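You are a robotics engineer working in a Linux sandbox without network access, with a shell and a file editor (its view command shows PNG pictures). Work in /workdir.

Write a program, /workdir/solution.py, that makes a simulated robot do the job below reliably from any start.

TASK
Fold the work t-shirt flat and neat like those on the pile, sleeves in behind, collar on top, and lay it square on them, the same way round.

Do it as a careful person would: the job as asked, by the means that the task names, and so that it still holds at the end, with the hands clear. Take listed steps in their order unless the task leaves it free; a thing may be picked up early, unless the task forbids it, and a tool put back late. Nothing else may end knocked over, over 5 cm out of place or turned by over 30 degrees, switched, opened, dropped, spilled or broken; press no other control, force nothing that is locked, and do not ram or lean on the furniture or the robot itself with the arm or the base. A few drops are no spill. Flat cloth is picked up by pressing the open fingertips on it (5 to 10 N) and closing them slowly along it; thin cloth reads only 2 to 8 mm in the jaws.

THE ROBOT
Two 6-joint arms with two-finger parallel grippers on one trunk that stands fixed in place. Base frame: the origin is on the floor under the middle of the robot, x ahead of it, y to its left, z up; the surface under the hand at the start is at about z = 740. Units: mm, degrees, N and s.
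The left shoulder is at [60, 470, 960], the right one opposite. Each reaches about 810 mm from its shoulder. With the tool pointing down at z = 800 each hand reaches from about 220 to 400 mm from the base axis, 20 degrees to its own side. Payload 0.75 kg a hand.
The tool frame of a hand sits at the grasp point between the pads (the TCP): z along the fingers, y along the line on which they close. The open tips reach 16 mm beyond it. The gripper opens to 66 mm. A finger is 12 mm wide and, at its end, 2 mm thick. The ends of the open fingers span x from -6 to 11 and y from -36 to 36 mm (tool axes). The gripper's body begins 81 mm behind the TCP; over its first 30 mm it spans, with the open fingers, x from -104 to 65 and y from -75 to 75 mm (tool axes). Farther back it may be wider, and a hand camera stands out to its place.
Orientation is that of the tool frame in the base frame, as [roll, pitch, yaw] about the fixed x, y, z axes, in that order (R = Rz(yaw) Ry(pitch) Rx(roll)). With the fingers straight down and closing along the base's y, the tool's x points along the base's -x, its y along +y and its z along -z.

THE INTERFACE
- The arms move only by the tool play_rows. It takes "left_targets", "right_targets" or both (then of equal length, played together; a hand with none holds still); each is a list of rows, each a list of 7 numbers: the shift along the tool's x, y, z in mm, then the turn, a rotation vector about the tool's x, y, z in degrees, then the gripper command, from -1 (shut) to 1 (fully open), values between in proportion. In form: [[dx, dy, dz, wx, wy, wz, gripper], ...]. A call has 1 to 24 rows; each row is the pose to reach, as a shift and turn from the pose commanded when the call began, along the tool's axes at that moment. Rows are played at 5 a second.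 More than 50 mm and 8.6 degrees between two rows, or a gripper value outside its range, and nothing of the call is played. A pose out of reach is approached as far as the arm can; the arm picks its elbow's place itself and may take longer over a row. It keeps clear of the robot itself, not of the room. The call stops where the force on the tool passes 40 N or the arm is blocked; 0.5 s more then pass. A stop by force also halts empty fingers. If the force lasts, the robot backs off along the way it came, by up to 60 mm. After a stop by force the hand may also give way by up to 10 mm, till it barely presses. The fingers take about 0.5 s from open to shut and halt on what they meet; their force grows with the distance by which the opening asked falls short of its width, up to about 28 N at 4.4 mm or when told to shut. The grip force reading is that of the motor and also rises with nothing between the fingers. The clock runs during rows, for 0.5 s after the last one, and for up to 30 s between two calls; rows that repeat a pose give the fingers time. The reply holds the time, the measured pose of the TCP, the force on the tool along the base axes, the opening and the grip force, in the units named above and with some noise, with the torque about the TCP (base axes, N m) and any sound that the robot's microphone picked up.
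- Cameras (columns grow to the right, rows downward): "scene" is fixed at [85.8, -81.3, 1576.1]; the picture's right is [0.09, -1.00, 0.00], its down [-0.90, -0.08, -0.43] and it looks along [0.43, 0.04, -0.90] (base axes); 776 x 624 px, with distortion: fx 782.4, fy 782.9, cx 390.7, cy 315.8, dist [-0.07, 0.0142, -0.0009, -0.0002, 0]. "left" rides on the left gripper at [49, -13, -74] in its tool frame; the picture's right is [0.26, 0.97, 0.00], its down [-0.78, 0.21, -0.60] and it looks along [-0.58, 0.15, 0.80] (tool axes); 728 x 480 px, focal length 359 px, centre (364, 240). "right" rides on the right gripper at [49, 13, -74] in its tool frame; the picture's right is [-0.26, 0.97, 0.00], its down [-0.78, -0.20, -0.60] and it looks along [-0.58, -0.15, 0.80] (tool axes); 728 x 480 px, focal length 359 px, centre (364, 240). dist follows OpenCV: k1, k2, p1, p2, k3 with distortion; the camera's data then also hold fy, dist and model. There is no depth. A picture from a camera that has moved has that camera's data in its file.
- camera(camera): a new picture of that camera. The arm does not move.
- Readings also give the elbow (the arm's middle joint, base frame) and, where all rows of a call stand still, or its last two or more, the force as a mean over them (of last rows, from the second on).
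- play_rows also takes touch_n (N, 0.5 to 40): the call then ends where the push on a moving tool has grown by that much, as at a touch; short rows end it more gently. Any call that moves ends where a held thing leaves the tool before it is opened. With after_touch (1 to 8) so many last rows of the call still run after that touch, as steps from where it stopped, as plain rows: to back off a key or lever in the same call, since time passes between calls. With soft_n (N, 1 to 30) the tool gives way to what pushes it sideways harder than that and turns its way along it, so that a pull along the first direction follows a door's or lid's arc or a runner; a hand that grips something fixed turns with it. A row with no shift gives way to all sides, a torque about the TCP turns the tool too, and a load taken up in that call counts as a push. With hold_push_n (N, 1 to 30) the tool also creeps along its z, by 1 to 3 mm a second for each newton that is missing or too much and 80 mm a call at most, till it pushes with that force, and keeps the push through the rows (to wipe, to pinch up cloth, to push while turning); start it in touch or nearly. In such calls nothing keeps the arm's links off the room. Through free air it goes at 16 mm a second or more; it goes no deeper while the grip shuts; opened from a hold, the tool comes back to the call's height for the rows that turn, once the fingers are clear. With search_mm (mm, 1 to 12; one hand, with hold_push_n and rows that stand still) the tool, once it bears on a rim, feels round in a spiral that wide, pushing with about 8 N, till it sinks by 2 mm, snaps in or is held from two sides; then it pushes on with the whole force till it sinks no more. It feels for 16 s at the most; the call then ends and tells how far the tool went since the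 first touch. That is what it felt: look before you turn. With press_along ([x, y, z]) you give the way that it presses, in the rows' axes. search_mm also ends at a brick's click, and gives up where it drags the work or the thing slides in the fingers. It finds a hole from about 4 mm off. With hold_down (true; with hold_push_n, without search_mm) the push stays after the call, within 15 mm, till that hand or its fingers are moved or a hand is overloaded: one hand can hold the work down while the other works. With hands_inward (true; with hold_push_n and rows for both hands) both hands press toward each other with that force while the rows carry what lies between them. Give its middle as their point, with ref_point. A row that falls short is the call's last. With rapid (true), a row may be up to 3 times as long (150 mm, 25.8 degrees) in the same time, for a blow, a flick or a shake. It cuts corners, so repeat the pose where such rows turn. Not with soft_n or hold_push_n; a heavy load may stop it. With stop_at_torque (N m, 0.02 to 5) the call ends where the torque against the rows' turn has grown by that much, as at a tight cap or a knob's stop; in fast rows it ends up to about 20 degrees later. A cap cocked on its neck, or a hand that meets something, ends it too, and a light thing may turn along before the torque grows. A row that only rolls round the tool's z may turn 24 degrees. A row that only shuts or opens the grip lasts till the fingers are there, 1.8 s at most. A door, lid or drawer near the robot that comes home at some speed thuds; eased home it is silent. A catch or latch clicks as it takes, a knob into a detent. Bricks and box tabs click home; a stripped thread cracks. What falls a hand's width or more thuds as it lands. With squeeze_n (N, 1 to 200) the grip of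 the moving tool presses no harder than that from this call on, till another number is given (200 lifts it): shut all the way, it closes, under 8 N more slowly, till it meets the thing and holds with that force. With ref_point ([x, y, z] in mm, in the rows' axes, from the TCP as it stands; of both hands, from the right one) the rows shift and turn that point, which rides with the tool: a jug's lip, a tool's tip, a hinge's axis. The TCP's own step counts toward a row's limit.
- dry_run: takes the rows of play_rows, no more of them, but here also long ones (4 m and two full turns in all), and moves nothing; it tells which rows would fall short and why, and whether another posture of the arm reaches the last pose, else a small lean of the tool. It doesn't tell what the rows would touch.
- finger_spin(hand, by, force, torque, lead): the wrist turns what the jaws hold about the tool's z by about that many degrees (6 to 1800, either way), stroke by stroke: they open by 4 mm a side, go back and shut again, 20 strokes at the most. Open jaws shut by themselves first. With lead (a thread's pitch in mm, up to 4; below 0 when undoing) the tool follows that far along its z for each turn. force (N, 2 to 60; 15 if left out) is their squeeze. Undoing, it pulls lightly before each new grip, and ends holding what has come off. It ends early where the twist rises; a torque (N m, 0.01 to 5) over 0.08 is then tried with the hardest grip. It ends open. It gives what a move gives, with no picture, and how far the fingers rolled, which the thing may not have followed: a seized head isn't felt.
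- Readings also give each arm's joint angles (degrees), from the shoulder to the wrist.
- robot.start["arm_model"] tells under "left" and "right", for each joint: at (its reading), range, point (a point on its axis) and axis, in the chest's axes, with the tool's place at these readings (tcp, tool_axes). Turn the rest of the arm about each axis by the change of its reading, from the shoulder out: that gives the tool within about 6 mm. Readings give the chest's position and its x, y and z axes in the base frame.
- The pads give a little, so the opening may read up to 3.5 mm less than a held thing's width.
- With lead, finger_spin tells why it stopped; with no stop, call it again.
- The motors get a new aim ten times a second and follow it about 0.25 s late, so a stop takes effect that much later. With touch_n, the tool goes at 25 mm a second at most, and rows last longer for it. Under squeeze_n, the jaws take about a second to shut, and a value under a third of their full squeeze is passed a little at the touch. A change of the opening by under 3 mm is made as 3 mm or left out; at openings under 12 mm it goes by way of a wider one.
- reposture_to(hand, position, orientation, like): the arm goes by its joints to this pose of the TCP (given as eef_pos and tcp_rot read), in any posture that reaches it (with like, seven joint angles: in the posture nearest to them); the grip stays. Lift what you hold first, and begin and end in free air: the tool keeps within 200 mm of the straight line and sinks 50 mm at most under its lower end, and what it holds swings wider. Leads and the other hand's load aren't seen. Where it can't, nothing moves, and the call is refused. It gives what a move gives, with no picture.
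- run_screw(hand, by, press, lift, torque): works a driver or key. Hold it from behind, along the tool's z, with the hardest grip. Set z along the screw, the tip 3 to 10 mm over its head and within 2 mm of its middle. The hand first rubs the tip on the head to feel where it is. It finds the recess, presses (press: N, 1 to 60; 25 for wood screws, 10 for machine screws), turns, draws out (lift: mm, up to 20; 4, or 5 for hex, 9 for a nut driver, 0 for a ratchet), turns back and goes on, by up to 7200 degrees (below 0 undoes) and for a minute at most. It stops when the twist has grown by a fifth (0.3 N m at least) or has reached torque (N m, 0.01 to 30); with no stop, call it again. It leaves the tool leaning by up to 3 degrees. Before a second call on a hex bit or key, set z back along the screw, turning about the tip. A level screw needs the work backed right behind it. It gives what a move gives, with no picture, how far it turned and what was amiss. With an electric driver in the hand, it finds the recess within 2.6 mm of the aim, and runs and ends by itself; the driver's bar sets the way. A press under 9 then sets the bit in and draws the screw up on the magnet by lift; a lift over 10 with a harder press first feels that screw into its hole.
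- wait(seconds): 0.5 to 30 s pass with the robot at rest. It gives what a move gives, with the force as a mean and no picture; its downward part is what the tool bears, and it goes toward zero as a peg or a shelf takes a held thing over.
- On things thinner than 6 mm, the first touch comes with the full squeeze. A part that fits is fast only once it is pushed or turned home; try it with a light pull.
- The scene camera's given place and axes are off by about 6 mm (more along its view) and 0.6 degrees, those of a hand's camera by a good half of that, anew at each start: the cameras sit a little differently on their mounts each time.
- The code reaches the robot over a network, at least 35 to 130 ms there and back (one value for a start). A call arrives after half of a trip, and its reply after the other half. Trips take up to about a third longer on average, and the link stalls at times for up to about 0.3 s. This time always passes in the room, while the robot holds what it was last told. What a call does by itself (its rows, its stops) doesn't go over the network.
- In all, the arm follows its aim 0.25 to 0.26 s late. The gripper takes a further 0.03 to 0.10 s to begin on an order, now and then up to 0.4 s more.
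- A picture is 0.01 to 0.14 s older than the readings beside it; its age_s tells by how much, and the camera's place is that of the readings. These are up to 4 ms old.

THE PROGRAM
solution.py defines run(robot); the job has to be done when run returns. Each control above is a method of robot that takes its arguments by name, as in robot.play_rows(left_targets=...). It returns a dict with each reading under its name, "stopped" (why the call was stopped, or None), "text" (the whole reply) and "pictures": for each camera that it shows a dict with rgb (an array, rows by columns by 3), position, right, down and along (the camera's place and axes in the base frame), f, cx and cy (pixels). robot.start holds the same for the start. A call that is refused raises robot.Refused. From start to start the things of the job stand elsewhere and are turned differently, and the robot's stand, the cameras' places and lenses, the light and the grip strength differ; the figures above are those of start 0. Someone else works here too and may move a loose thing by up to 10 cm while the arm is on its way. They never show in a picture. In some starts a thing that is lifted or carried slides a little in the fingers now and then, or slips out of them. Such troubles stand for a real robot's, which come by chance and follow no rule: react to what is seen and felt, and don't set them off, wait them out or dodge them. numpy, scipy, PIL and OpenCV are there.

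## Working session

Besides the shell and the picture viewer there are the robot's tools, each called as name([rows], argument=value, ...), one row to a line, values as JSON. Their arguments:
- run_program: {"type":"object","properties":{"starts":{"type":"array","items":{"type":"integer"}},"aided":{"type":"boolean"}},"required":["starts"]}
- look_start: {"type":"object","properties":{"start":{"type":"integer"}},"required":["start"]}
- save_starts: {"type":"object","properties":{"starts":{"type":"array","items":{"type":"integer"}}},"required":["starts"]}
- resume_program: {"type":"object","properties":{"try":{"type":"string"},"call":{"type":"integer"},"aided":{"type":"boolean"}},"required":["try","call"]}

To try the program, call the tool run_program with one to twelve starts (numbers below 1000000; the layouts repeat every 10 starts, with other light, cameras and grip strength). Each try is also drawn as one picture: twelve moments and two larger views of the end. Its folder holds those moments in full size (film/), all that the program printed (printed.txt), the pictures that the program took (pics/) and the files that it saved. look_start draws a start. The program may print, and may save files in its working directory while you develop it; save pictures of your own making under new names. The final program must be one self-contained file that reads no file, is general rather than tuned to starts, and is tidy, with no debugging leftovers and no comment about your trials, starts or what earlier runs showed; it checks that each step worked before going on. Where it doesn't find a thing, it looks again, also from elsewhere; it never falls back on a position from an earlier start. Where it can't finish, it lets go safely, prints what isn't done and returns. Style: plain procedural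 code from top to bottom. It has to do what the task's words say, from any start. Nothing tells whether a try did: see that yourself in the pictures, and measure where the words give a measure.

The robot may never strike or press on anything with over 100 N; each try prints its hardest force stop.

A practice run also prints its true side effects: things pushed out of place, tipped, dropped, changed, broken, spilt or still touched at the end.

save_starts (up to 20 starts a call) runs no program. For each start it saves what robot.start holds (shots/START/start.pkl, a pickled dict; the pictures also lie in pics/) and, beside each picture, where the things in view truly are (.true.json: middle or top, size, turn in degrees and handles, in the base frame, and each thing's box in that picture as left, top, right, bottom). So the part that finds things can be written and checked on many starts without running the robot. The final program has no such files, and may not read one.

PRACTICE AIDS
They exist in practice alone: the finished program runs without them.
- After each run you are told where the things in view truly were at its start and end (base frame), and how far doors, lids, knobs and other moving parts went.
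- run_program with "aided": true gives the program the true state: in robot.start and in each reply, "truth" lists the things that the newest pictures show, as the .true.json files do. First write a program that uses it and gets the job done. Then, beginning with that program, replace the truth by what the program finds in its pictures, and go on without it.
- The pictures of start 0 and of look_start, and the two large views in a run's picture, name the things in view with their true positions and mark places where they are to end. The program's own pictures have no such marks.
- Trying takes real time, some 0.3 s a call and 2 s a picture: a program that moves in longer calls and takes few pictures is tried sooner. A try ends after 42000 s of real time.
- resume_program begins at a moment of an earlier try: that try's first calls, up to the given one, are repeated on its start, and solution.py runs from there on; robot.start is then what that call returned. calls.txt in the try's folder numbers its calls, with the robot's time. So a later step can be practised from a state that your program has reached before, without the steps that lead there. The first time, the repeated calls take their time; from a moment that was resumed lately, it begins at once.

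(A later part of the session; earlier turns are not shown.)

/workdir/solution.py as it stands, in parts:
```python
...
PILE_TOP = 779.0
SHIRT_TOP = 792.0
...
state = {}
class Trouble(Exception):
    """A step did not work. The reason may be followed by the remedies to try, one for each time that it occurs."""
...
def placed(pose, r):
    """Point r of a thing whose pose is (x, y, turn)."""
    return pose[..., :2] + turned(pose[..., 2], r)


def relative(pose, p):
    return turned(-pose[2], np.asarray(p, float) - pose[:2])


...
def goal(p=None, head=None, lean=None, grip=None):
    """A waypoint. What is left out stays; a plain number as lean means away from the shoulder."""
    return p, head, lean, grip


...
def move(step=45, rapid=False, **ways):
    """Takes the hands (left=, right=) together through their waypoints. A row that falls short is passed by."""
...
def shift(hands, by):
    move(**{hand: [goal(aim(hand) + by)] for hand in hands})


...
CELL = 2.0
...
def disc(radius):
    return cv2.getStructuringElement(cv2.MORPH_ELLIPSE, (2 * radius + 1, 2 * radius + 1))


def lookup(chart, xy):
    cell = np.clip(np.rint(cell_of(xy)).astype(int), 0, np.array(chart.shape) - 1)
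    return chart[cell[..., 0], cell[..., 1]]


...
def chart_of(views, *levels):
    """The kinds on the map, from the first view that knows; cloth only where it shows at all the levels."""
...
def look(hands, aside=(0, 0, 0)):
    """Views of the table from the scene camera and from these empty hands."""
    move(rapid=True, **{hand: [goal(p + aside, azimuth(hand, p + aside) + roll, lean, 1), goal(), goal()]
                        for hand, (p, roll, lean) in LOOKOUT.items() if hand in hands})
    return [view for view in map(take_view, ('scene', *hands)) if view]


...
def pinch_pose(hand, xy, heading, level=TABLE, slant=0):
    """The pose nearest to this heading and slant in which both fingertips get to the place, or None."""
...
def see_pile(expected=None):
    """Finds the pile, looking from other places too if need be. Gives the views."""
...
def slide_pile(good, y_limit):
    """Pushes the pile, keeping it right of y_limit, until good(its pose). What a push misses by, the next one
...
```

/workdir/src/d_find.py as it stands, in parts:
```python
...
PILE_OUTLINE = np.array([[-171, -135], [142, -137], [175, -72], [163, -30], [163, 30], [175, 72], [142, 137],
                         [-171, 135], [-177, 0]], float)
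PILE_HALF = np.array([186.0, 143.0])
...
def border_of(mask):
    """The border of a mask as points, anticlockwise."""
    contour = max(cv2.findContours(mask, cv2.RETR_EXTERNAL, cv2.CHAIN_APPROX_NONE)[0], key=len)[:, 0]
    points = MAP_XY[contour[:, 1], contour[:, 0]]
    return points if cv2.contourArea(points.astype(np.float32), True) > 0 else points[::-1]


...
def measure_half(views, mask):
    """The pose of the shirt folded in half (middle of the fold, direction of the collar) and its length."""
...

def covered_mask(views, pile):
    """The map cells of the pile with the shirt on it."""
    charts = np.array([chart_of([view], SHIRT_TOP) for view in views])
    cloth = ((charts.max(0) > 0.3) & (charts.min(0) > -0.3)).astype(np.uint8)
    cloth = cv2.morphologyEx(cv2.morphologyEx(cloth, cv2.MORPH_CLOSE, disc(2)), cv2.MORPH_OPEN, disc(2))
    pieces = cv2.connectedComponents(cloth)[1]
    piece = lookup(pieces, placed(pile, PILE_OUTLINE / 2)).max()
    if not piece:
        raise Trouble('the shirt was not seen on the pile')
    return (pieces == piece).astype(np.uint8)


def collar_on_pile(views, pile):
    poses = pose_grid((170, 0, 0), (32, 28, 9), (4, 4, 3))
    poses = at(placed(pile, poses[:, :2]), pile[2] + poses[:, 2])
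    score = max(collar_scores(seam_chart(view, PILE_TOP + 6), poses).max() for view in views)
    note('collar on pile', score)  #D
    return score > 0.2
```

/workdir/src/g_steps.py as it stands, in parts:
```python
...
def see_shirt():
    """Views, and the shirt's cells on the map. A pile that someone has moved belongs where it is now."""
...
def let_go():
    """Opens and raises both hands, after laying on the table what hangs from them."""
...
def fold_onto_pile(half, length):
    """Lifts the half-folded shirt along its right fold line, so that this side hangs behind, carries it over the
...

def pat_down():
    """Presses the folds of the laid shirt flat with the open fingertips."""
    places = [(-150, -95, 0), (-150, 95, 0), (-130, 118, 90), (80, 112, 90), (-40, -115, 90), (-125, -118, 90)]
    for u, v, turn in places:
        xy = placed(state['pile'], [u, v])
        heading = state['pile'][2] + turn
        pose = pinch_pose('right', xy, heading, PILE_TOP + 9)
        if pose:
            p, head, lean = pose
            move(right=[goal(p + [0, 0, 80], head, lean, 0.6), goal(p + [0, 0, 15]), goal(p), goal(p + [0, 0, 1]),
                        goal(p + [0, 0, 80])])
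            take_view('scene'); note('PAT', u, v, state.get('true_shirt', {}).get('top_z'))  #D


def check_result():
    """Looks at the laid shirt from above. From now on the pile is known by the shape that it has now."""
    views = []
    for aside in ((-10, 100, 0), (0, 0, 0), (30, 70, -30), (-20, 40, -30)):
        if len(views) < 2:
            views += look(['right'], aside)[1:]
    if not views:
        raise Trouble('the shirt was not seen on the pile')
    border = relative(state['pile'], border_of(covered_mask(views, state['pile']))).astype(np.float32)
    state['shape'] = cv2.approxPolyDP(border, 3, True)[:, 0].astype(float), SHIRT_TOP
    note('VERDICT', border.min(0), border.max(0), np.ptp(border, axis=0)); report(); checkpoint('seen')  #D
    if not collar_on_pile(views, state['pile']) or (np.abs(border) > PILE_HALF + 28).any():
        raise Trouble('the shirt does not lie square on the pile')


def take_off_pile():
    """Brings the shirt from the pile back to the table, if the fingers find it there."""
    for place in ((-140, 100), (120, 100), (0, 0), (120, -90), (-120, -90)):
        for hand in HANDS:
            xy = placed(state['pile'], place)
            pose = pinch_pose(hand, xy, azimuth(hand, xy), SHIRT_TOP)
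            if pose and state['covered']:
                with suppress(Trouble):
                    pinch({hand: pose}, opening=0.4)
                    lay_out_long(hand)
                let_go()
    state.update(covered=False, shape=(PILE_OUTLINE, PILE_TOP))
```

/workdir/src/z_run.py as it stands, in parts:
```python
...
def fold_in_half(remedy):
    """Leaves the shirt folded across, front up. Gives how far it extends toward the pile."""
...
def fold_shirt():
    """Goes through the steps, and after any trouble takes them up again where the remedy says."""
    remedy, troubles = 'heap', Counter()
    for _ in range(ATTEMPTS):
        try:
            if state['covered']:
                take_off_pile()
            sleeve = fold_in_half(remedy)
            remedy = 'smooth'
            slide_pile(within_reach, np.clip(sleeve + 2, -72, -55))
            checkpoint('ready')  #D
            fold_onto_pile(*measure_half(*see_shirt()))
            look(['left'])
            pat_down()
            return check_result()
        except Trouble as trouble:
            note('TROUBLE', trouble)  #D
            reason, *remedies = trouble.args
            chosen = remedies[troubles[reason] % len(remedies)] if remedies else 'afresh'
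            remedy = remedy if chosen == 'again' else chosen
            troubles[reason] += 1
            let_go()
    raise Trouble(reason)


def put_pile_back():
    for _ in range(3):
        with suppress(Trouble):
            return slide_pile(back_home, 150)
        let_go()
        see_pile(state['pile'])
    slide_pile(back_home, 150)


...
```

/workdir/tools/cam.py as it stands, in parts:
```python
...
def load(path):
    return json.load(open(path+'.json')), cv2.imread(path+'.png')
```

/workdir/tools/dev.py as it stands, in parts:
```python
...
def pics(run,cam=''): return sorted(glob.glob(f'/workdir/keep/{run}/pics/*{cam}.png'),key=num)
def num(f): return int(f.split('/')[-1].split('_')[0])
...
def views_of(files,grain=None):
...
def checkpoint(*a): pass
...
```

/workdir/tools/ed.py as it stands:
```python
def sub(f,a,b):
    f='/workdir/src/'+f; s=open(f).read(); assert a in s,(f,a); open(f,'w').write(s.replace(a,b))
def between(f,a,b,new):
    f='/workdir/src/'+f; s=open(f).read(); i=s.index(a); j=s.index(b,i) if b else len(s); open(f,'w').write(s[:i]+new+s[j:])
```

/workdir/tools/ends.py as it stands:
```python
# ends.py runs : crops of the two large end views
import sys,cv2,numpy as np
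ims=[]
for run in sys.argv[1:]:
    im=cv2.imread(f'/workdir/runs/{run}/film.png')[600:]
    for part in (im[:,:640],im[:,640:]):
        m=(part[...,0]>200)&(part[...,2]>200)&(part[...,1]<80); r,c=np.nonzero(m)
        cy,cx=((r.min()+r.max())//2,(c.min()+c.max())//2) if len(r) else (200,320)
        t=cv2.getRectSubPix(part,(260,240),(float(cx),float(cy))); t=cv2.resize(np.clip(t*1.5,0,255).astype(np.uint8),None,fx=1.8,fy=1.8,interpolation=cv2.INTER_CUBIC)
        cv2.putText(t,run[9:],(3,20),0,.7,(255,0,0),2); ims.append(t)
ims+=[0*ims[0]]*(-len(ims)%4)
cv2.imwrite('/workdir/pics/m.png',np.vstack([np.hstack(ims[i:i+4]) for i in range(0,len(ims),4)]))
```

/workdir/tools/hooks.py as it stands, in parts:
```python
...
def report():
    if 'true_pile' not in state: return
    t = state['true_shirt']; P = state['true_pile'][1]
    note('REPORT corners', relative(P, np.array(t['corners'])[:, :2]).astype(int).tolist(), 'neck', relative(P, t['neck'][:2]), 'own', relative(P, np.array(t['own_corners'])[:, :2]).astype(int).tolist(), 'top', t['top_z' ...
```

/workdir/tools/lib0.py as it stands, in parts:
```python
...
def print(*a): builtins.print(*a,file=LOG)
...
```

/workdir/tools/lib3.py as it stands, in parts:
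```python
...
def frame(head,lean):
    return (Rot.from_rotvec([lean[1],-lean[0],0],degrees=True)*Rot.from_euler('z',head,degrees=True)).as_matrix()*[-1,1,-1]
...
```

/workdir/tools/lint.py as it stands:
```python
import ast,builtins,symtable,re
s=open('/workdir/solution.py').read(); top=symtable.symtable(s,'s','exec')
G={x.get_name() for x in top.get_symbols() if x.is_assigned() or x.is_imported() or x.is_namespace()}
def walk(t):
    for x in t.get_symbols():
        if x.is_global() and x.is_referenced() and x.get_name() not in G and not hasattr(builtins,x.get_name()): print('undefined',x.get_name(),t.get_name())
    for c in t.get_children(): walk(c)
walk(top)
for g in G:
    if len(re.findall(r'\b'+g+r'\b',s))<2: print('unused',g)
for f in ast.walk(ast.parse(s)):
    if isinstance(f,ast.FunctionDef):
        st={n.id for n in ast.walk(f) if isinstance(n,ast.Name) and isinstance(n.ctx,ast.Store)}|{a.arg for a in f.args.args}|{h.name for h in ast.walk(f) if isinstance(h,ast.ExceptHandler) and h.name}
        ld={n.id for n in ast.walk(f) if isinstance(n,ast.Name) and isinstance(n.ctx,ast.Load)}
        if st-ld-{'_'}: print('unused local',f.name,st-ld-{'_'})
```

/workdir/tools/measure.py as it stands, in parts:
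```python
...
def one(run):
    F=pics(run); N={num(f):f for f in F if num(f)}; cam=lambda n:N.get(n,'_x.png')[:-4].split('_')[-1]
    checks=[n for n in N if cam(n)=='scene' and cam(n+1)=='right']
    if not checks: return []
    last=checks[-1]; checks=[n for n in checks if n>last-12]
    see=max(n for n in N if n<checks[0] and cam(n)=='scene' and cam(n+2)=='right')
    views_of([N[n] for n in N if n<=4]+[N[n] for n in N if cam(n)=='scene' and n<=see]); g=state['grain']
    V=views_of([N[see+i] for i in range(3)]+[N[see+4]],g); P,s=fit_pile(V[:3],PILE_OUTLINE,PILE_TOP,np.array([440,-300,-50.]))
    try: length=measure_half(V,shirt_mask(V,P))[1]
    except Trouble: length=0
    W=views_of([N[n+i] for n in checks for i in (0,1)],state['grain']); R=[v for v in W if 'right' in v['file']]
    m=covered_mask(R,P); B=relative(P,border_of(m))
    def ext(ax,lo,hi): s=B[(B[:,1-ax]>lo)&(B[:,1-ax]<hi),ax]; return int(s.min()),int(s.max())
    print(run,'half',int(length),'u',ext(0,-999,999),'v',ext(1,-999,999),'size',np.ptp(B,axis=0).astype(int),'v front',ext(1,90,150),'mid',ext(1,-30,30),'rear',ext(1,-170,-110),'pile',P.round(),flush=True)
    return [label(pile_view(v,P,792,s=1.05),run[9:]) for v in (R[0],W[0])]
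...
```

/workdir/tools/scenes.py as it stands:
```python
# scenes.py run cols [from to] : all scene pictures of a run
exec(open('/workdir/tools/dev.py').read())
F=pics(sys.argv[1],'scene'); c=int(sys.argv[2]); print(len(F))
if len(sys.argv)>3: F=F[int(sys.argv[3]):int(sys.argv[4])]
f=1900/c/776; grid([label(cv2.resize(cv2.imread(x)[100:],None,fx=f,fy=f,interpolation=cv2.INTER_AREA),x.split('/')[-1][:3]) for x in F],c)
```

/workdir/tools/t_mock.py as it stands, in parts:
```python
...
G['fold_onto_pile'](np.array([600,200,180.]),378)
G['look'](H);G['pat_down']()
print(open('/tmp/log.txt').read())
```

```bash
cd /workdir && grep -h "collar on pile" runs/05[678]*/log.txt | awk '{print $4}' | sort -n | tr '\n' ' '; echo; grep -h "^collar \[" runs/05[678]*/log.txt | awk '{print $NF}' | sort -n | tr '\n' ' '; python3 - <<'E'
exec(open('/workdir/tools/ed.py').read())
between('g_steps.py','def pat_down():','def take_off_pile','''def pat_down():
    """Presses the folds of the laid shirt flat with the open fingertips."""
    look(['left'])
    places = [(-150, -95, 0), (-150, 95, 0), (-130, 115, 90), (80, 110, 90), (-40, -112, 90), (-125, -115, 90)]
    for u, v, turn in places:
        pose = pinch_pose('right', placed(state['pile'], [u, v]), state['pile'][2] + turn, PILE_TOP + 9)
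        if pose:
            p, head, lean = pose
            try:
                move(right=[goal(p + [0, 0, 80], head, lean, 0.6)] + [goal(p + [0, 0, z]) for z in (15, 0, 1, 80)])
            except Trouble:
                note('TROUBLE', _tb.format_exc(0))  #D
                shift(['right'], [0, 0, 80])


def lies_square():
    """Whether the shirt lies on the pile, collar up and within its edges. From now on the pile is known by the shape
    that it has with the shirt."""
    views = []
    for aside in ((-10, 100, 0), (0, 0, 0), (30, 70, -30), (-20, 40, -30)):
        if len(views) < 2:
            views += look(['right'], aside)[1:]
    border = covered_border(views, state['pile']) if views else None
    if border is None:
        return False
    state['shape'] = cv2.approxPolyDP(border.astype(np.float32), 3, True)[:, 0].astype(float), SHIRT_TOP
    note('VERDICT', border.min(0), border.max(0), np.ptp(border, axis=0)); report(); checkpoint('seen')  #D
    outside = (np.abs(border) > PILE_HALF + 25).any(axis=1)
    return outside.sum() * CELL < 16 and collar_on_pile(views, state['pile'])


''')
sub('g_steps.py',"""                let_go()
    state.update(covered=False, shape=(PILE_OUTLINE, PILE_TOP))
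""","""                let_go()
    state.update(covered=False, shape=(PILE_OUTLINE, PILE_TOP))
    see_pile(state['pile'])
""")
between('d_find.py','def covered_mask(views, pile):','def collar_on_pile','''def covered_border(views, pile):
    """The border of the pile with the shirt on it, in the pile's frame. None where no cloth shows there."""
    charts = np.array([chart_of([view], SHIRT_TOP) for view in views])
    cloth = ((charts.max(0) > 0.3) & (charts.min(0) > -0.3)).astype(np.uint8)
    cloth = cv2.morphologyEx(cv2.morphologyEx(cloth, cv2.MORPH_CLOSE, disc(2)), cv2.MORPH_OPEN, disc(2))
    pieces = cv2.connectedComponents(cloth)[1]
    piece = lookup(pieces, placed(pile, PILE_OUTLINE / 2)).max()
    return relative(pile, border_of((pieces == piece).astype(np.uint8))) if piece else None


''')
between('z_run.py',"            if state['covered']:\n","        except Trouble as trouble:\n            note('TROUBLE'",'''            if state['covered'] and not lies_square():
                take_off_pile()
            if not state['covered']:
                sleeve = fold_in_half(remedy)
                remedy = 'smooth'
                slide_pile(within_reach, np.clip(sleeve + 2, -72, -55))
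                checkpoint('ready')  #D
                fold_onto_pile(*measure_half(*see_shirt()))
            pat_down()
            if lies_square():
                return
            raise Trouble('it does not lie square')
''')
sub('z_run.py',"""def put_pile_back():
""","""def put_pile_back():
    \"\"\"Slides the pile to where it lay, looking for it anew after any trouble.\"\"\"
""")
s=open('tools/measure.py').read().replace("m=covered_mask(R,P); B=relative(P,border_of(m))","B=covered_border(R,P)"); open('tools/measure.py','w').write(s)
s=open('tools/t_mock.py').read().replace("G['pat_down']()","G['pat_down'](); print(G['lies_square']())"); open('tools/t_mock.py','w').write(s)
E
python3 tools/mk.py dev && python3 tools/t_mock.py 050_start49 | (head -1; tail -12) | cut -c1-150; cat > /tmp/t.py <<'E'
exec(open('/workdir/tools/dev.py').read())
note=print; report=lambda:0
run='059_start121'; F=pics(run); g=pickle.load(open('/tmp/g121.pk','rb'))
V=views_of([f for f in F if 241<=num(f)<=245],g); it=iter([V[:2],V[2:]]); look=lambda *a: next(it)
state['pile']=np.array([417.5,-339,-63.5]); print(lies_square())
E
python3 /tmp/t.py; python3 tools/mk.py final; python3 tools/lint.py; awk 'length>120{print FILENAME": "FNR": "length}' solution.py
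```

```text
0.27 0.28 0.28 0.29 0.29 0.31 0.31 0.32 0.32 0.32 0.33 0.33 0.33 0.34 0.35 0.35 0.36 0.37 0.37 0.37 0.38 0.39 0.4 0.42 0.43 0.46 
0.12 0.14 0.29 0.3 0.32 0.32 0.33 0.33 0.33 0.34 0.34 0.34 0.35 0.35 0.36 0.36 0.36 0.36 0.37 0.37 0.37 0.37 0.37 0.37 0.38 0.38 0.38 0.38 0.38 0.38 0.39 0.39 0.39 0.39 0.39 0.39 0.39 0.4 0.4 0.4 0.4 0.4 0.4 0.4 0.41 0.42 0.42 0.42 0.43 0.43 0.43 0.43 0.43 0.44 0.45 0.47 False
 #114 t183.6 l [ 380  260 1320  135   33  -22] err [0 0 0] F [0 0 0] w 66.0 20
 #115 t188.1 r [ 279 -235  884  -56    0    0] err [0 0 0] F [0 0 0] w 52.8 20
 #116 t190.8 r [ 437 -129  884  -56    0    0] err [0 0 0] F [0 0 0] w 52.8 20
 #117 t194.9 r [ 465 -134  884   34    0    0] err [0 0 0] F [0 0 0] w 52.8 20
 #118 t197.6 r [ 578 -311  884   34    0    0] err [0 0 0] F [0 0 0] w 52.8 20
 #119 t200.5 r [ 327 -335  884   34    0    0] err [0 0 0] F [0 0 0] w 52.8 20
 #120 t202.6 r [ 277 -267  884   34    0    0] err [0 0 0] F [0 0 0] w 52.8 20
 #121 t205.7 r [ 390 -320 1330 -144   35   16] err [0 0 0] F [0 0 0] w 66.0 20
 #122 t207.0 r [ 400 -420 1330 -160   38    6] err [0 0 0] F [0 0 0] w 66.0 20
 #123 t208.1 r [ 430 -350 1300 -150   36   12] err [0 0 0] F [0 0 0] w 66.0 20
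 #124 t209.2 r [ 380 -380 1300 -152   37   10] err [0 0 0] F [0 0 0] w 66.0 20

VERDICT [-183. -160.] [192.5 144.1] [375.5 304.1]
collar on pile 0.3907010108066025
True
unused run
```

```bash
cd /workdir && cp solution.py final_060.py
```

```text
(no output)
```

run_program(starts=[124,125,126,127,128,129,130,131,132,133])

```text
start 124: the program ran to its end; ended at 425 s after 235 calls; force stops 0; side effects: none; picture: runs/060_start124/film.png
truly, at the start (base frame, mm): work t-shirt middle [444.0, 129.0, 782.0], its own corners (two of the hem, then the upper outer ends) [[434.0, 191.0, 742.0], [358.0, 159.0, 741.0], [460.0, 59.0, 741.0], [382.0, 270.0, 741.0]], the middle of its top edge [471.0, 125.0, 748.0], 13% lying open; folded work shirt middle [452.0, -245.0, 769.0], turned -80.0 degrees; folded work shirt middle [457.0, -244.0, 749.0], turned -82.0 degrees
truly, at the end (base frame, mm): work t-shirt middle [405.0, -262.0, 790.0], its own corners (two of the hem, then the upper outer ends) [[522.0, -223.0, 781.0], [500.0, -273.0, 788.0], [469.0, -215.0, 780.0], [438.0, -296.0, 790.0]], the middle of its top edge [608.0, -264.0, 781.0], 30% lying open

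start 125: the program ran to its end; ended at 340 s after 190 calls; force stops 0; side effects: none; picture: runs/060_start125/film.png
truly, at the start (base frame, mm): work t-shirt middle [418.0, -7.0, 782.0], its own corners (two of the hem, then the upper outer ends) [[408.0, 56.0, 742.0], [332.0, 23.0, 741.0], [435.0, -77.0, 741.0], [355.0, 133.0, 741.0]], the middle of its top edge [445.0, -11.0, 748.0], 13% lying open; folded work shirt middle [386.0, -465.0, 769.0], turned -87.0 degrees
truly, at the end (base frame, mm): work t-shirt middle [369.0, -459.0, 789.0], its own corners (two of the hem, then the upper outer ends) [[512.0, -421.0, 781.0], [505.0, -506.0, 781.0], [434.0, -408.0, 780.0], [396.0, -498.0, 788.0]], the middle of its top edge [552.0, -494.0, 781.0], 29% lying open

start 126: the program ran to its end; ended at 310 s after 179 calls; force stops 0; side effects: none; picture: runs/060_start126/film.png
truly, at the start (base frame, mm): work t-shirt middle [414.0, -26.0, 782.0], its own corners (two of the hem, then the upper outer ends) [[418.0, 37.0, 742.0], [336.0, 22.0, 741.0], [415.0, -98.0, 741.0], [384.0, 124.0, 741.0]], the middle of its top edge [440.0, -36.0, 746.0], 13% lying open; folded work shirt middle [403.0, -433.0, 769.0], turned -98.0 degrees; folded work shirt middle [407.0, -443.0, 749.0], turned -101.0 degrees
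truly, at the end (base frame, mm): work t-shirt middle [379.0, -439.0, 789.0], its own corners (two of the hem, then the upper outer ends) [[502.0, -413.0, 781.0], [528.0, -495.0, 781.0], [469.0, -392.0, 780.0], [396.0, -480.0, 792.0]], the middle of its top edge [565.0, -468.0, 781.0], 29% lying open

start 127: the program ran to its end; ended at 277 s after 154 calls; force stops 0; side effects: none; picture: runs/060_start127/film.png
truly, at the start (base frame, mm): work t-shirt middle [376.0, 81.0, 782.0], its own corners (two of the hem, then the upper outer ends) [[364.0, 143.0, 742.0], [289.0, 108.0, 741.0], [395.0, 11.0, 741.0], [310.0, 219.0, 741.0]], the middle of its top edge [404.0, 78.0, 748.0], 13% lying open; folded work shirt middle [405.0, -367.0, 769.0], turned -103.0 degrees; folded work shirt middle [407.0, -373.0, 749.0], turned -105.0 degrees
truly, at the end (base frame, mm): work t-shirt middle [408.0, -364.0, 790.0], its own corners (two of the hem, then the upper outer ends) [[548.0, -328.0, 781.0], [540.0, -409.0, 781.0], [487.0, -323.0, 780.0], [448.0, -408.0, 793.0]], the middle of its top edge [592.0, -401.0, 781.0], 29% lying open

start 128: the program ran to its end; ended at 412 s after 232 calls; force stops 0; side effects: none; picture: runs/060_start128/film.png
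truly, at the start (base frame, mm): work t-shirt middle [394.0, -4.0, 782.0], its own corners (two of the hem, then the upper outer ends) [[388.0, 59.0, 742.0], [310.0, 31.0, 741.0], [407.0, -75.0, 741.0], [340.0, 140.0, 741.0]], the middle of its top edge [421.0, -9.0, 748.0], 13% lying open; folded work shirt middle [411.0, -416.0, 769.0], turned -78.0 degrees; folded work shirt middle [416.0, -417.0, 749.0], turned -81.0 degrees
truly, at the end (base frame, mm): work t-shirt middle [410.0, -401.0, 790.0], its own corners (two of the hem, then the upper outer ends) [[502.0, -270.0, 781.0], [517.0, -317.0, 780.0], [451.0, -305.0, 780.0], [440.0, -427.0, 789.0]], the middle of its top edge [580.0, -328.0, 781.0], 29% lying open

start 129: the program ran to its end; ended at 1024 s after 569 calls; force stops 0; side effects: none; picture: runs/060_start129/film.png
truly, at the start (base frame, mm): work t-shirt middle [478.0, 14.0, 782.0], its own corners (two of the hem, then the upper outer ends) [[463.0, 75.0, 742.0], [390.0, 38.0, 741.0], [499.0, -55.0, 741.0], [406.0, 150.0, 741.0]], the middle of its top edge [505.0, 12.0, 748.0], 13% lying open; folded work shirt middle [455.0, -424.0, 769.0], turned -100.0 degrees; folded work shirt middle [458.0, -433.0, 749.0], turned -103.0 degrees
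truly, at the end (base frame, mm): work t-shirt middle [430.0, -439.0, 790.0], its own corners (two of the hem, then the upper outer ends) [[567.0, -437.0, 784.0], [498.0, -504.0, 784.0], [481.0, -402.0, 780.0], [491.0, -507.0, 798.0]], the middle of its top edge [606.0, -520.0, 781.0], 31% lying open

start 130: the program ran to its end; ended at 451 s after 261 calls; force stops 0; side effects: none; picture: runs/060_start130/film.png
truly, at the start (base frame, mm): work t-shirt middle [479.0, -78.0, 782.0], its own corners (two of the hem, then the upper outer ends) [[448.0, -24.0, 742.0], [388.0, -80.0, 741.0], [519.0, -139.0, 741.0], [373.0, 32.0, 741.0]], the middle of its top edge [506.0, -73.0, 748.0], 13% lying open; folded work shirt middle [501.0, -427.0, 769.0], turned -69.0 degrees; folded work shirt middle [505.0, -438.0, 749.0], turned -71.0 degrees
truly, at the end (base frame, mm): work t-shirt middle [481.0, -435.0, 790.0], its own corners (two of the hem, then the upper outer ends) [[582.0, -357.0, 784.0], [596.0, -431.0, 784.0], [533.0, -364.0, 780.0], [543.0, -465.0, 791.0]], the middle of its top edge [669.0, -388.0, 781.0], 29% lying open

start 131: the program ran to its end; ended at 376 s after 204 calls; force stops 0; side effects: none; picture: runs/060_start131/film.png
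truly, at the start (base frame, mm): work t-shirt middle [374.0, 172.0, 782.0], its own corners (two of the hem, then the upper outer ends) [[331.0, 218.0, 742.0], [286.0, 149.0, 741.0], [427.0, 123.0, 741.0], [245.0, 254.0, 741.0]], the middle of its top edge [399.0, 183.0, 748.0], 13% lying open; folded work shirt middle [399.0, -268.0, 769.0], turned -80.0 degrees; folded work shirt middle [404.0, -267.0, 749.0], turned -83.0 degrees
truly, at the end (base frame, mm): work t-shirt middle [386.0, -255.0, 790.0], its own corners (two of the hem, then the upper outer ends) [[490.0, -198.0, 786.0], [539.0, -286.0, 781.0], [449.0, -192.0, 780.0], [443.0, -285.0, 797.0]], the middle of its top edge [577.0, -229.0, 781.0], 29% lying open

start 132: the program ran to its end; ended at 337 s after 185 calls; force stops 0; side effects: ts tee is still touched; picture: runs/060_start132/film.png
truly, at the start (base frame, mm): work t-shirt middle [353.0, 138.0, 782.0], its own corners (two of the hem, then the upper outer ends) [[338.0, 199.0, 742.0], [265.0, 161.0, 741.0], [375.0, 69.0, 741.0], [280.0, 273.0, 741.0]], the middle of its top edge [380.0, 136.0, 748.0], 13% lying open; folded work shirt middle [399.0, -308.0, 769.0], turned -74.0 degrees; folded work shirt middle [404.0, -314.0, 749.0], turned -76.0 degrees
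truly, at the end (base frame, mm): work t-shirt middle [366.0, -324.0, 790.0], its own corners (two of the hem, then the upper outer ends) [[460.0, -233.0, 782.0], [485.0, -306.0, 781.0], [394.0, -262.0, 780.0], [412.0, -333.0, 788.0]], the middle of its top edge [556.0, -272.0, 781.0], 30% lying open

start 133: the program ran to its end; ended at 324 s after 185 calls; force stops 0; side effects: none; picture: runs/060_start133/film.png
truly, at the start (base frame, mm): work t-shirt middle [439.0, -140.0, 782.0], its own corners (two of the hem, then the upper outer ends) [[433.0, -77.0, 742.0], [355.0, -103.0, 741.0], [450.0, -211.0, 741.0], [388.0, 5.0, 741.0]], the middle of its top edge [466.0, -146.0, 748.0], 13% lying open; folded work shirt middle [491.0, -438.0, 769.0], turned -102.0 degrees; folded work shirt middle [493.0, -444.0, 749.0], turned -105.0 degrees
truly, at the end (base frame, mm): work t-shirt middle [466.0, -448.0, 789.0], its own corners (two of the hem, then the upper outer ends) [[637.0, -381.0, 781.0], [593.0, -459.0, 781.0], [575.0, -408.0, 780.0], [455.0, -466.0, 789.0]], the middle of its top edge [646.0, -508.0, 781.0], 30% lying open
```

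```bash
cd /workdir; cat tools/keep.sh; tools/keep.sh 060; ls runs | tail -15; cat src/f_pile.py
```

```text
#!/bin/sh
# keep.sh 046 : copies the pictures of these runs to keep/
for d in /workdir/runs/$1_*; do n=$(basename $d); mkdir -p /workdir/keep/$n; cp -rn $d/pics /workdir/keep/$n/; done
059_start119
059_start120
059_start121
059_start122
059_start123
060_start124
060_start125
060_start126
060_start127
060_start128
060_start129
060_start130
060_start131
060_start132
060_start133


# ---------------------------------------------------------------- sliding the pile
# Both hands must reach it for the last fold, so it is slid nearer, and back again afterwards.

GYRATION = 122.0

# Pushes square on a side of the pile, in its own frame: point of contact, direction, travel of its middle.
PUSHES = np.array([[*((along * way(side + 90) - way(side)) * PILE_HALF), side, travel]
                   for side in (0, 90, 180, -90) for along in (-0.66, -0.48, -0.3, -0.14, 0, 0.14, 0.3, 0.48, 0.66)
                   for travel in (20, 35, 50, 70, 95, 125, 160, 200)])


def slid(pose, push, share=1.0):
    """The pile's pose after this share of a push."""
    travel = push[..., 3] * share
    turn = np.degrees(-turned(-push[..., 2], push[..., :2])[..., 1] * travel / GYRATION ** 2)
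    chord = turned(push[..., 2] + turn / 2, [1, 0]) * (travel * np.sinc(turn / 360))[..., None]
    return at(placed(pose, chord), pose[..., 2] + turn)


def edge(poses, direction):
    """How far the pile extends in this direction."""
    return poses[..., :2] @ way(direction) + np.abs(turned(direction - poses[..., 2], [1, 0])) @ PILE_HALF


def can_push(poses, pushes, y_limit):
    """Whether the right hand has the reach for the pushes, and it and the pile keep off the platform and the shirt."""
    limits = {180: max(-178, edge(state['home'], 180) + 8), 90: y_limit, -90: max(590, edge(state['home'], -90) + 50)}
    fine = True
    for share in (0, 0.5, 1):
        now = slid(poses, pushes, share)
        ahead = turned(now[..., 2] + pushes[..., 2], [1, 0])
        tip = placed(now, pushes[..., :2]) - (30 if share == 0 else 0) * ahead
        span = np.linalg.norm(tip - 4 * ahead - SHOULDER['right'][:2], axis=-1)
        fine = fine & (span > 200) & (span < 588) & (tip[..., 0] > np.minimum(252 + 60 * ahead[..., 0], 275)) \
            & (tip[..., 1] > state['home'][1] - 320) & (tip[..., 1] < y_limit - 36 * np.abs(ahead[..., 0]) - 8)
        for direction, limit in limits.items():
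            fine &= edge(now, direction) < np.maximum(limit, edge(poses, direction) + 3)
    return fine


def push_planner(good, y_limit):
    """A function that gives the best next push toward the good poses, by value iteration over a grid of poses."""
    step = np.array([10.0, 10, 4])
    known = np.array([[390, -480, -72], [510, -230, 28], state['home'], state['pile']]) / step
    low, shape = (known.min(0) - 6) * step, tuple(np.rint(np.ptp(known, axis=0)).astype(int) + 13)
    grid = low + step * np.moveaxis(np.indices(shape), 0, -1).reshape(-1, 3)
    pushes = PUSHES[np.abs(slid(np.zeros(3), PUSHES)[:, 2]) < 62]
    cost, many = 1 + pushes[:, 3] / 400, 20.0

    def outcomes(poses, pushes):
        cell = np.rint((slid(poses, pushes) - low) / step).astype(int)
        fine = can_push(poses, pushes, y_limit) & ((cell >= 0) & (cell < shape)).all(-1)
        return np.where(fine, np.ravel_multi_index(np.moveaxis(cell, -1, 0), shape, mode='clip'), -1).astype(np.int32)

    moves, done = np.array([outcomes(grid, push) for push in pushes]), good(grid)
    value = np.append(np.where(done, 0, many), np.inf)
    for _ in range(30):
        to_go = np.where(done, 0, np.minimum(many, np.min([c + value[m] for c, m in zip(cost, moves)], axis=0)))
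        value[:-1] = gaussian_filter(to_go.reshape(shape), 0.95, mode='constant', cval=many).ravel()

    def best_push(pose, barred):
        total = cost + value[outcomes(pose, pushes)]
        for push in barred:
            total[np.linalg.norm(pushes[:, :2] - push[:2], axis=1) < 30] = np.inf
        if total.min() == np.inf:
            raise Trouble('there is no room to push the pile', 'again')
        return pushes[total.argmin()]

    return best_push


def push_pile(pose, push, slack):
    """Pushes the foot of the pile with both fingertips of the right hand, taking it to lie this much inside the
    pile's outline."""
    poses = slid(pose, push, np.linspace(0, 1, 7))
    tips, directions = placed(poses, push[:2]), poses[:, 2] + push[2]
    outs = np.array([azimuth('right', tip) for tip in tips])
    heads = directions + 360 * np.round((outs[3] - directions[3]) / 360)
    if np.abs(heads - outs).max() > 160:
        heads -= 180 * np.sign(heads[3] - outs[3])
    error, turn = np.zeros(3), np.zeros(3)

    def tips_at(i, beyond, height):
        ahead = way(directions[i])
        for tilt in (18, 13, 8, 4, 0, -4, -8):
            lean = tilt * ahead
            p = at(tips[i] + beyond * ahead, TABLE + height) - TIP * pointing(lean) - error
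            if reaches('right', p, lean) and clears(p - [15, 0, 0], heads[i], lean):
                break
        return goal(p, heads[i] - turn[2], lean + [turn[1], -turn[0]], 1)

    move(rapid=True, right=[tips_at(0, -30, 220)])
    move(right=[tips_at(0, -30, 160), goal(), goal()])
    error, turn = reading_error('right')
    for gap in (30, 55):
        move(right=[tips_at(0, -gap, 70), tips_at(0, -gap, 35), tips_at(0, -gap, 10), goal()])
        if measured('right')[2] - aim('right')[2] < 10:
            break
    else:
        raise Trouble('the fingers found no room beside the pile')
    note('push', push, 'lag', measured('right') - aim('right'))  #D
    slack -= 1.5 * (measured('right') - aim('right'))[:2] @ way(directions[0])
    along = [tips_at(i, slack - 6, 10) for i in range(6)]
    move(step=25, right=[*along, tips_at(6, slack, 10), goal(), tips_at(6, -30, 14)])
    move(right=[tips_at(6, -35, 140)])


def see_pile(expected=None):
    """Finds the pile, looking from other places too if need be. Gives the views."""
    for aside in ((0, 0, 0), (30, 70, -30), (-20, -70, -30)):
        views = look(HANDS, aside)
        pose, score = fit_pile(views, *state['shape'], expected)
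        note('pile', pose, score)  #D
        if score > 0.4:
            state['pile'] = pose
            return views
    raise Trouble('the pile was not found', 'again', 'afresh')


def slide_pile(good, y_limit):
    """Pushes the pile, keeping it right of y_limit, until good(its pose). What a push misses by, the next one
    on that side makes up for."""
    best_push = None if good(state['pile']) else push_planner(good, y_limit)
    slack, twist, barred = Counter(), Counter(), []
    for _ in range(30):
        if good(state['pile']):
            return
        push = best_push(state['pile'], barred)
        side, expected = push[2], slid(state['pile'], push)
        try:
            push_pile(state['pile'] + [0, 0, twist[side]], push, slack[side])
        except Trouble:
            note('TROUBLE', _tb.format_exc(0))  #D
            barred.append(push)
            shift(['right'], [0, 0, 130])
            see_pile(state['pile'])
            continue
        note('pile expected', expected, 'slack', slack[push[2]])  #D
        see_pile(expected)
        short = (placed(expected, push[:2]) - placed(state['pile'], push[:2])) @ way(expected[2] + side)
        slack[side] = np.clip(slack[side] + 0.5 * short, -12, 25)
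        twist[side] = np.clip(twist[side] + 0.6 * (expected[2] - state['pile'][2]), -7, 7)
        barred = []
    if not good(state['pile']):
        raise Trouble('the pile did not slide to its place', 'again')


def out_of_the_way(poses):
    return (edge(poses, 90) < -165) & (poses[..., 0] < max(465, state['home'][0] + 15))


def within_reach(poses):
    """Whether both hands can lay the last fold on a pile that lies so."""
    turning, end = placed(poses, [-147, -110]), placed(poses, [-162, 131])
    return (np.linalg.norm(turning - SHOULDER['left'][:2], axis=-1) < 786) & (turning[..., 0] > 252) \
        & (np.linalg.norm(end - SHOULDER['left'][:2], axis=-1) < 744) & (poses[..., 0] < 472)


def back_home(poses):
    home = state['home']
    return (np.linalg.norm(poses[..., :2] - home[:2], axis=-1) < 26) & (np.abs(poses[..., 2] - home[2]) < 16)
```

```bash
cd /workdir; ls runs/060_start132 runs/060_start132/film; cat runs/060_start132/printed.txt | tail; python3 tools/measure.py $(cd runs; ls -d 060*); cat src/z_run.py
```

```text
runs/060_start132:
calls.txt
film
film.png
pics
printed.txt
solution.py

runs/060_start132/film:
00_0s.png
01_27s.png
02_51s.png
03_69s.png
04_91s.png
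05_122s.png
06_147s.png
07_179s.png
08_214s.png
09_254s.png
10_291s.png
11_337s.png
060_start126 half 352 u (-181, 189) v (-142, 139) size [370 282] v front (-139, 137) mid (-142, 138) rear (-134, 137) pile [ 438. -311.  -54.]
060_start124 half 377 u (-203, 183) v (-150, 148) size [386 298] v front (-149, 141) mid (-148, 136) rear (-150, 148) pile [ 438. -306.  -53.]
060_start127 half 371 u (-185, 182) v (-150, 140) size [367 290] v front (-150, 137) mid (-149, 133) rear (-142, 140) pile [ 458. -298.  -43.]
060_start125 half 358 u (-174, 186) v (-147, 147) size [360 295] v front (-147, 138) mid (-140, 139) rear (-136, 147) pile [ 468. -328.  -53.]
060_start128 half 356 u (-170, 200) v (-135, 139) size [370 275] v front (-135, 139) mid (-134, 137) rear (-131, 138) pile [ 466. -320.  -49.]
060_start130 half 358 u (-176, 188) v (-152, 146) size [364 299] v front (-152, 141) mid (-144, 141) rear (-141, 146) pile [ 440. -318.  -61.]
060_start131 half 375 u (-187, 189) v (-153, 141) size [376 294] v front (-149, 134) mid (-144, 138) rear (-153, 141) pile [ 432. -326.  -49.]
060_start129 half 368 u (-202, 186) v (-149, 149) size [388 299] v front (-149, 140) mid (-146, 140) rear (-141, 149) pile [ 462. -334.  -59.]
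060_start132 half 374 u (-191, 185) v (-146, 140) size [377 287] v front (-146, 139) mid (-144, 139) rear (-140, 140) pile [ 444. -308.  -48.]
060_start133 half 364 u (-175, 192) v (-145, 153) size [367 298] v front (-142, 143) mid (-145, 143) rear (-142, 153) pile [ 434. -320.  -62.]


# ---------------------------------------------------------------- the job
# A remedy names the step from which the work is taken up:
#   'heap', 'afresh', 'other end': lay the shirt out long, from the end that lies in the direction below
#   'spread': lift the half-folded shirt by its cuffs and lay it flat
#   'smooth': lift it by its cross fold and draw it flat
#   'again': the same as before

END_TO_TAKE = {'heap': [0, 0.2], 'afresh': [0, -3], 'other end': [0, 3]}


def fold_in_half(remedy):
    """Leaves the shirt folded across, front up. Gives how far it extends toward the pile."""
    slide_pile(out_of_the_way, 50)
    if remedy in END_TO_TAKE:
        start_afresh(END_TO_TAKE[remedy])
    fold_across(find_fold(see_shirt()[1]) if remedy == 'smooth' else spread_out(away=remedy != 'spread'))
    views, mask = see_shirt()
    measure_half(views, mask)
    return border_of(mask)[:, 1].min()


def fold_shirt():
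    """Goes through the steps, and after any trouble takes them up again where the remedy says."""
    remedy, troubles = 'heap', Counter()
    for _ in range(ATTEMPTS):
        try:
            if state['covered'] and not lies_square():
                take_off_pile()
            if not state['covered']:
                sleeve = fold_in_half(remedy)
                remedy = 'smooth'
                slide_pile(within_reach, np.clip(sleeve + 2, -72, -55))
                checkpoint('ready')  #D
                fold_onto_pile(*measure_half(*see_shirt()))
            pat_down()
            if lies_square():
                return
            raise Trouble('it does not lie square')
        except Trouble as trouble:
            note('TROUBLE', trouble)  #D
            reason, *remedies = trouble.args
            chosen = remedies[troubles[reason] % len(remedies)] if remedies else 'afresh'
            remedy = remedy if chosen == 'again' else chosen
            troubles[reason] += 1
            let_go()
    raise Trouble(reason)


def put_pile_back():
    """Slides the pile to where it lay, looking for it anew after any trouble."""
    for _ in range(3):
        with suppress(Trouble):
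            return slide_pile(back_home, 150)
        let_go()
        see_pile(state['pile'])
    slide_pile(back_home, 150)


def begin(robot):
    state.clear()
    state.update(robot=robot, reply=robot.start, grain=np.zeros(MAP_XY.shape[:2], np.float32),
                 change={hand: np.zeros(6) for hand in HANDS}, shape=(PILE_OUTLINE, PILE_TOP), covered=False)
    for hand in HANDS:
        adopt_reading(hand, 1)


def run(robot):
    begin(robot)
    try:
        see_pile()
    except Trouble as trouble:
        print(f'The shirt is not folded: {trouble.args[0]}.')
        return
    state['home'] = state['pile']
    for step, undone in ((fold_shirt, 'The shirt is not folded on the pile'),
                         (put_pile_back, 'The pile is not in its place')):
        try:
            step()
        except Trouble as trouble:
            print(f'{undone}: {trouble.args[0]}.')
            let_go()
    report(); checkpoint('home')  #D
```

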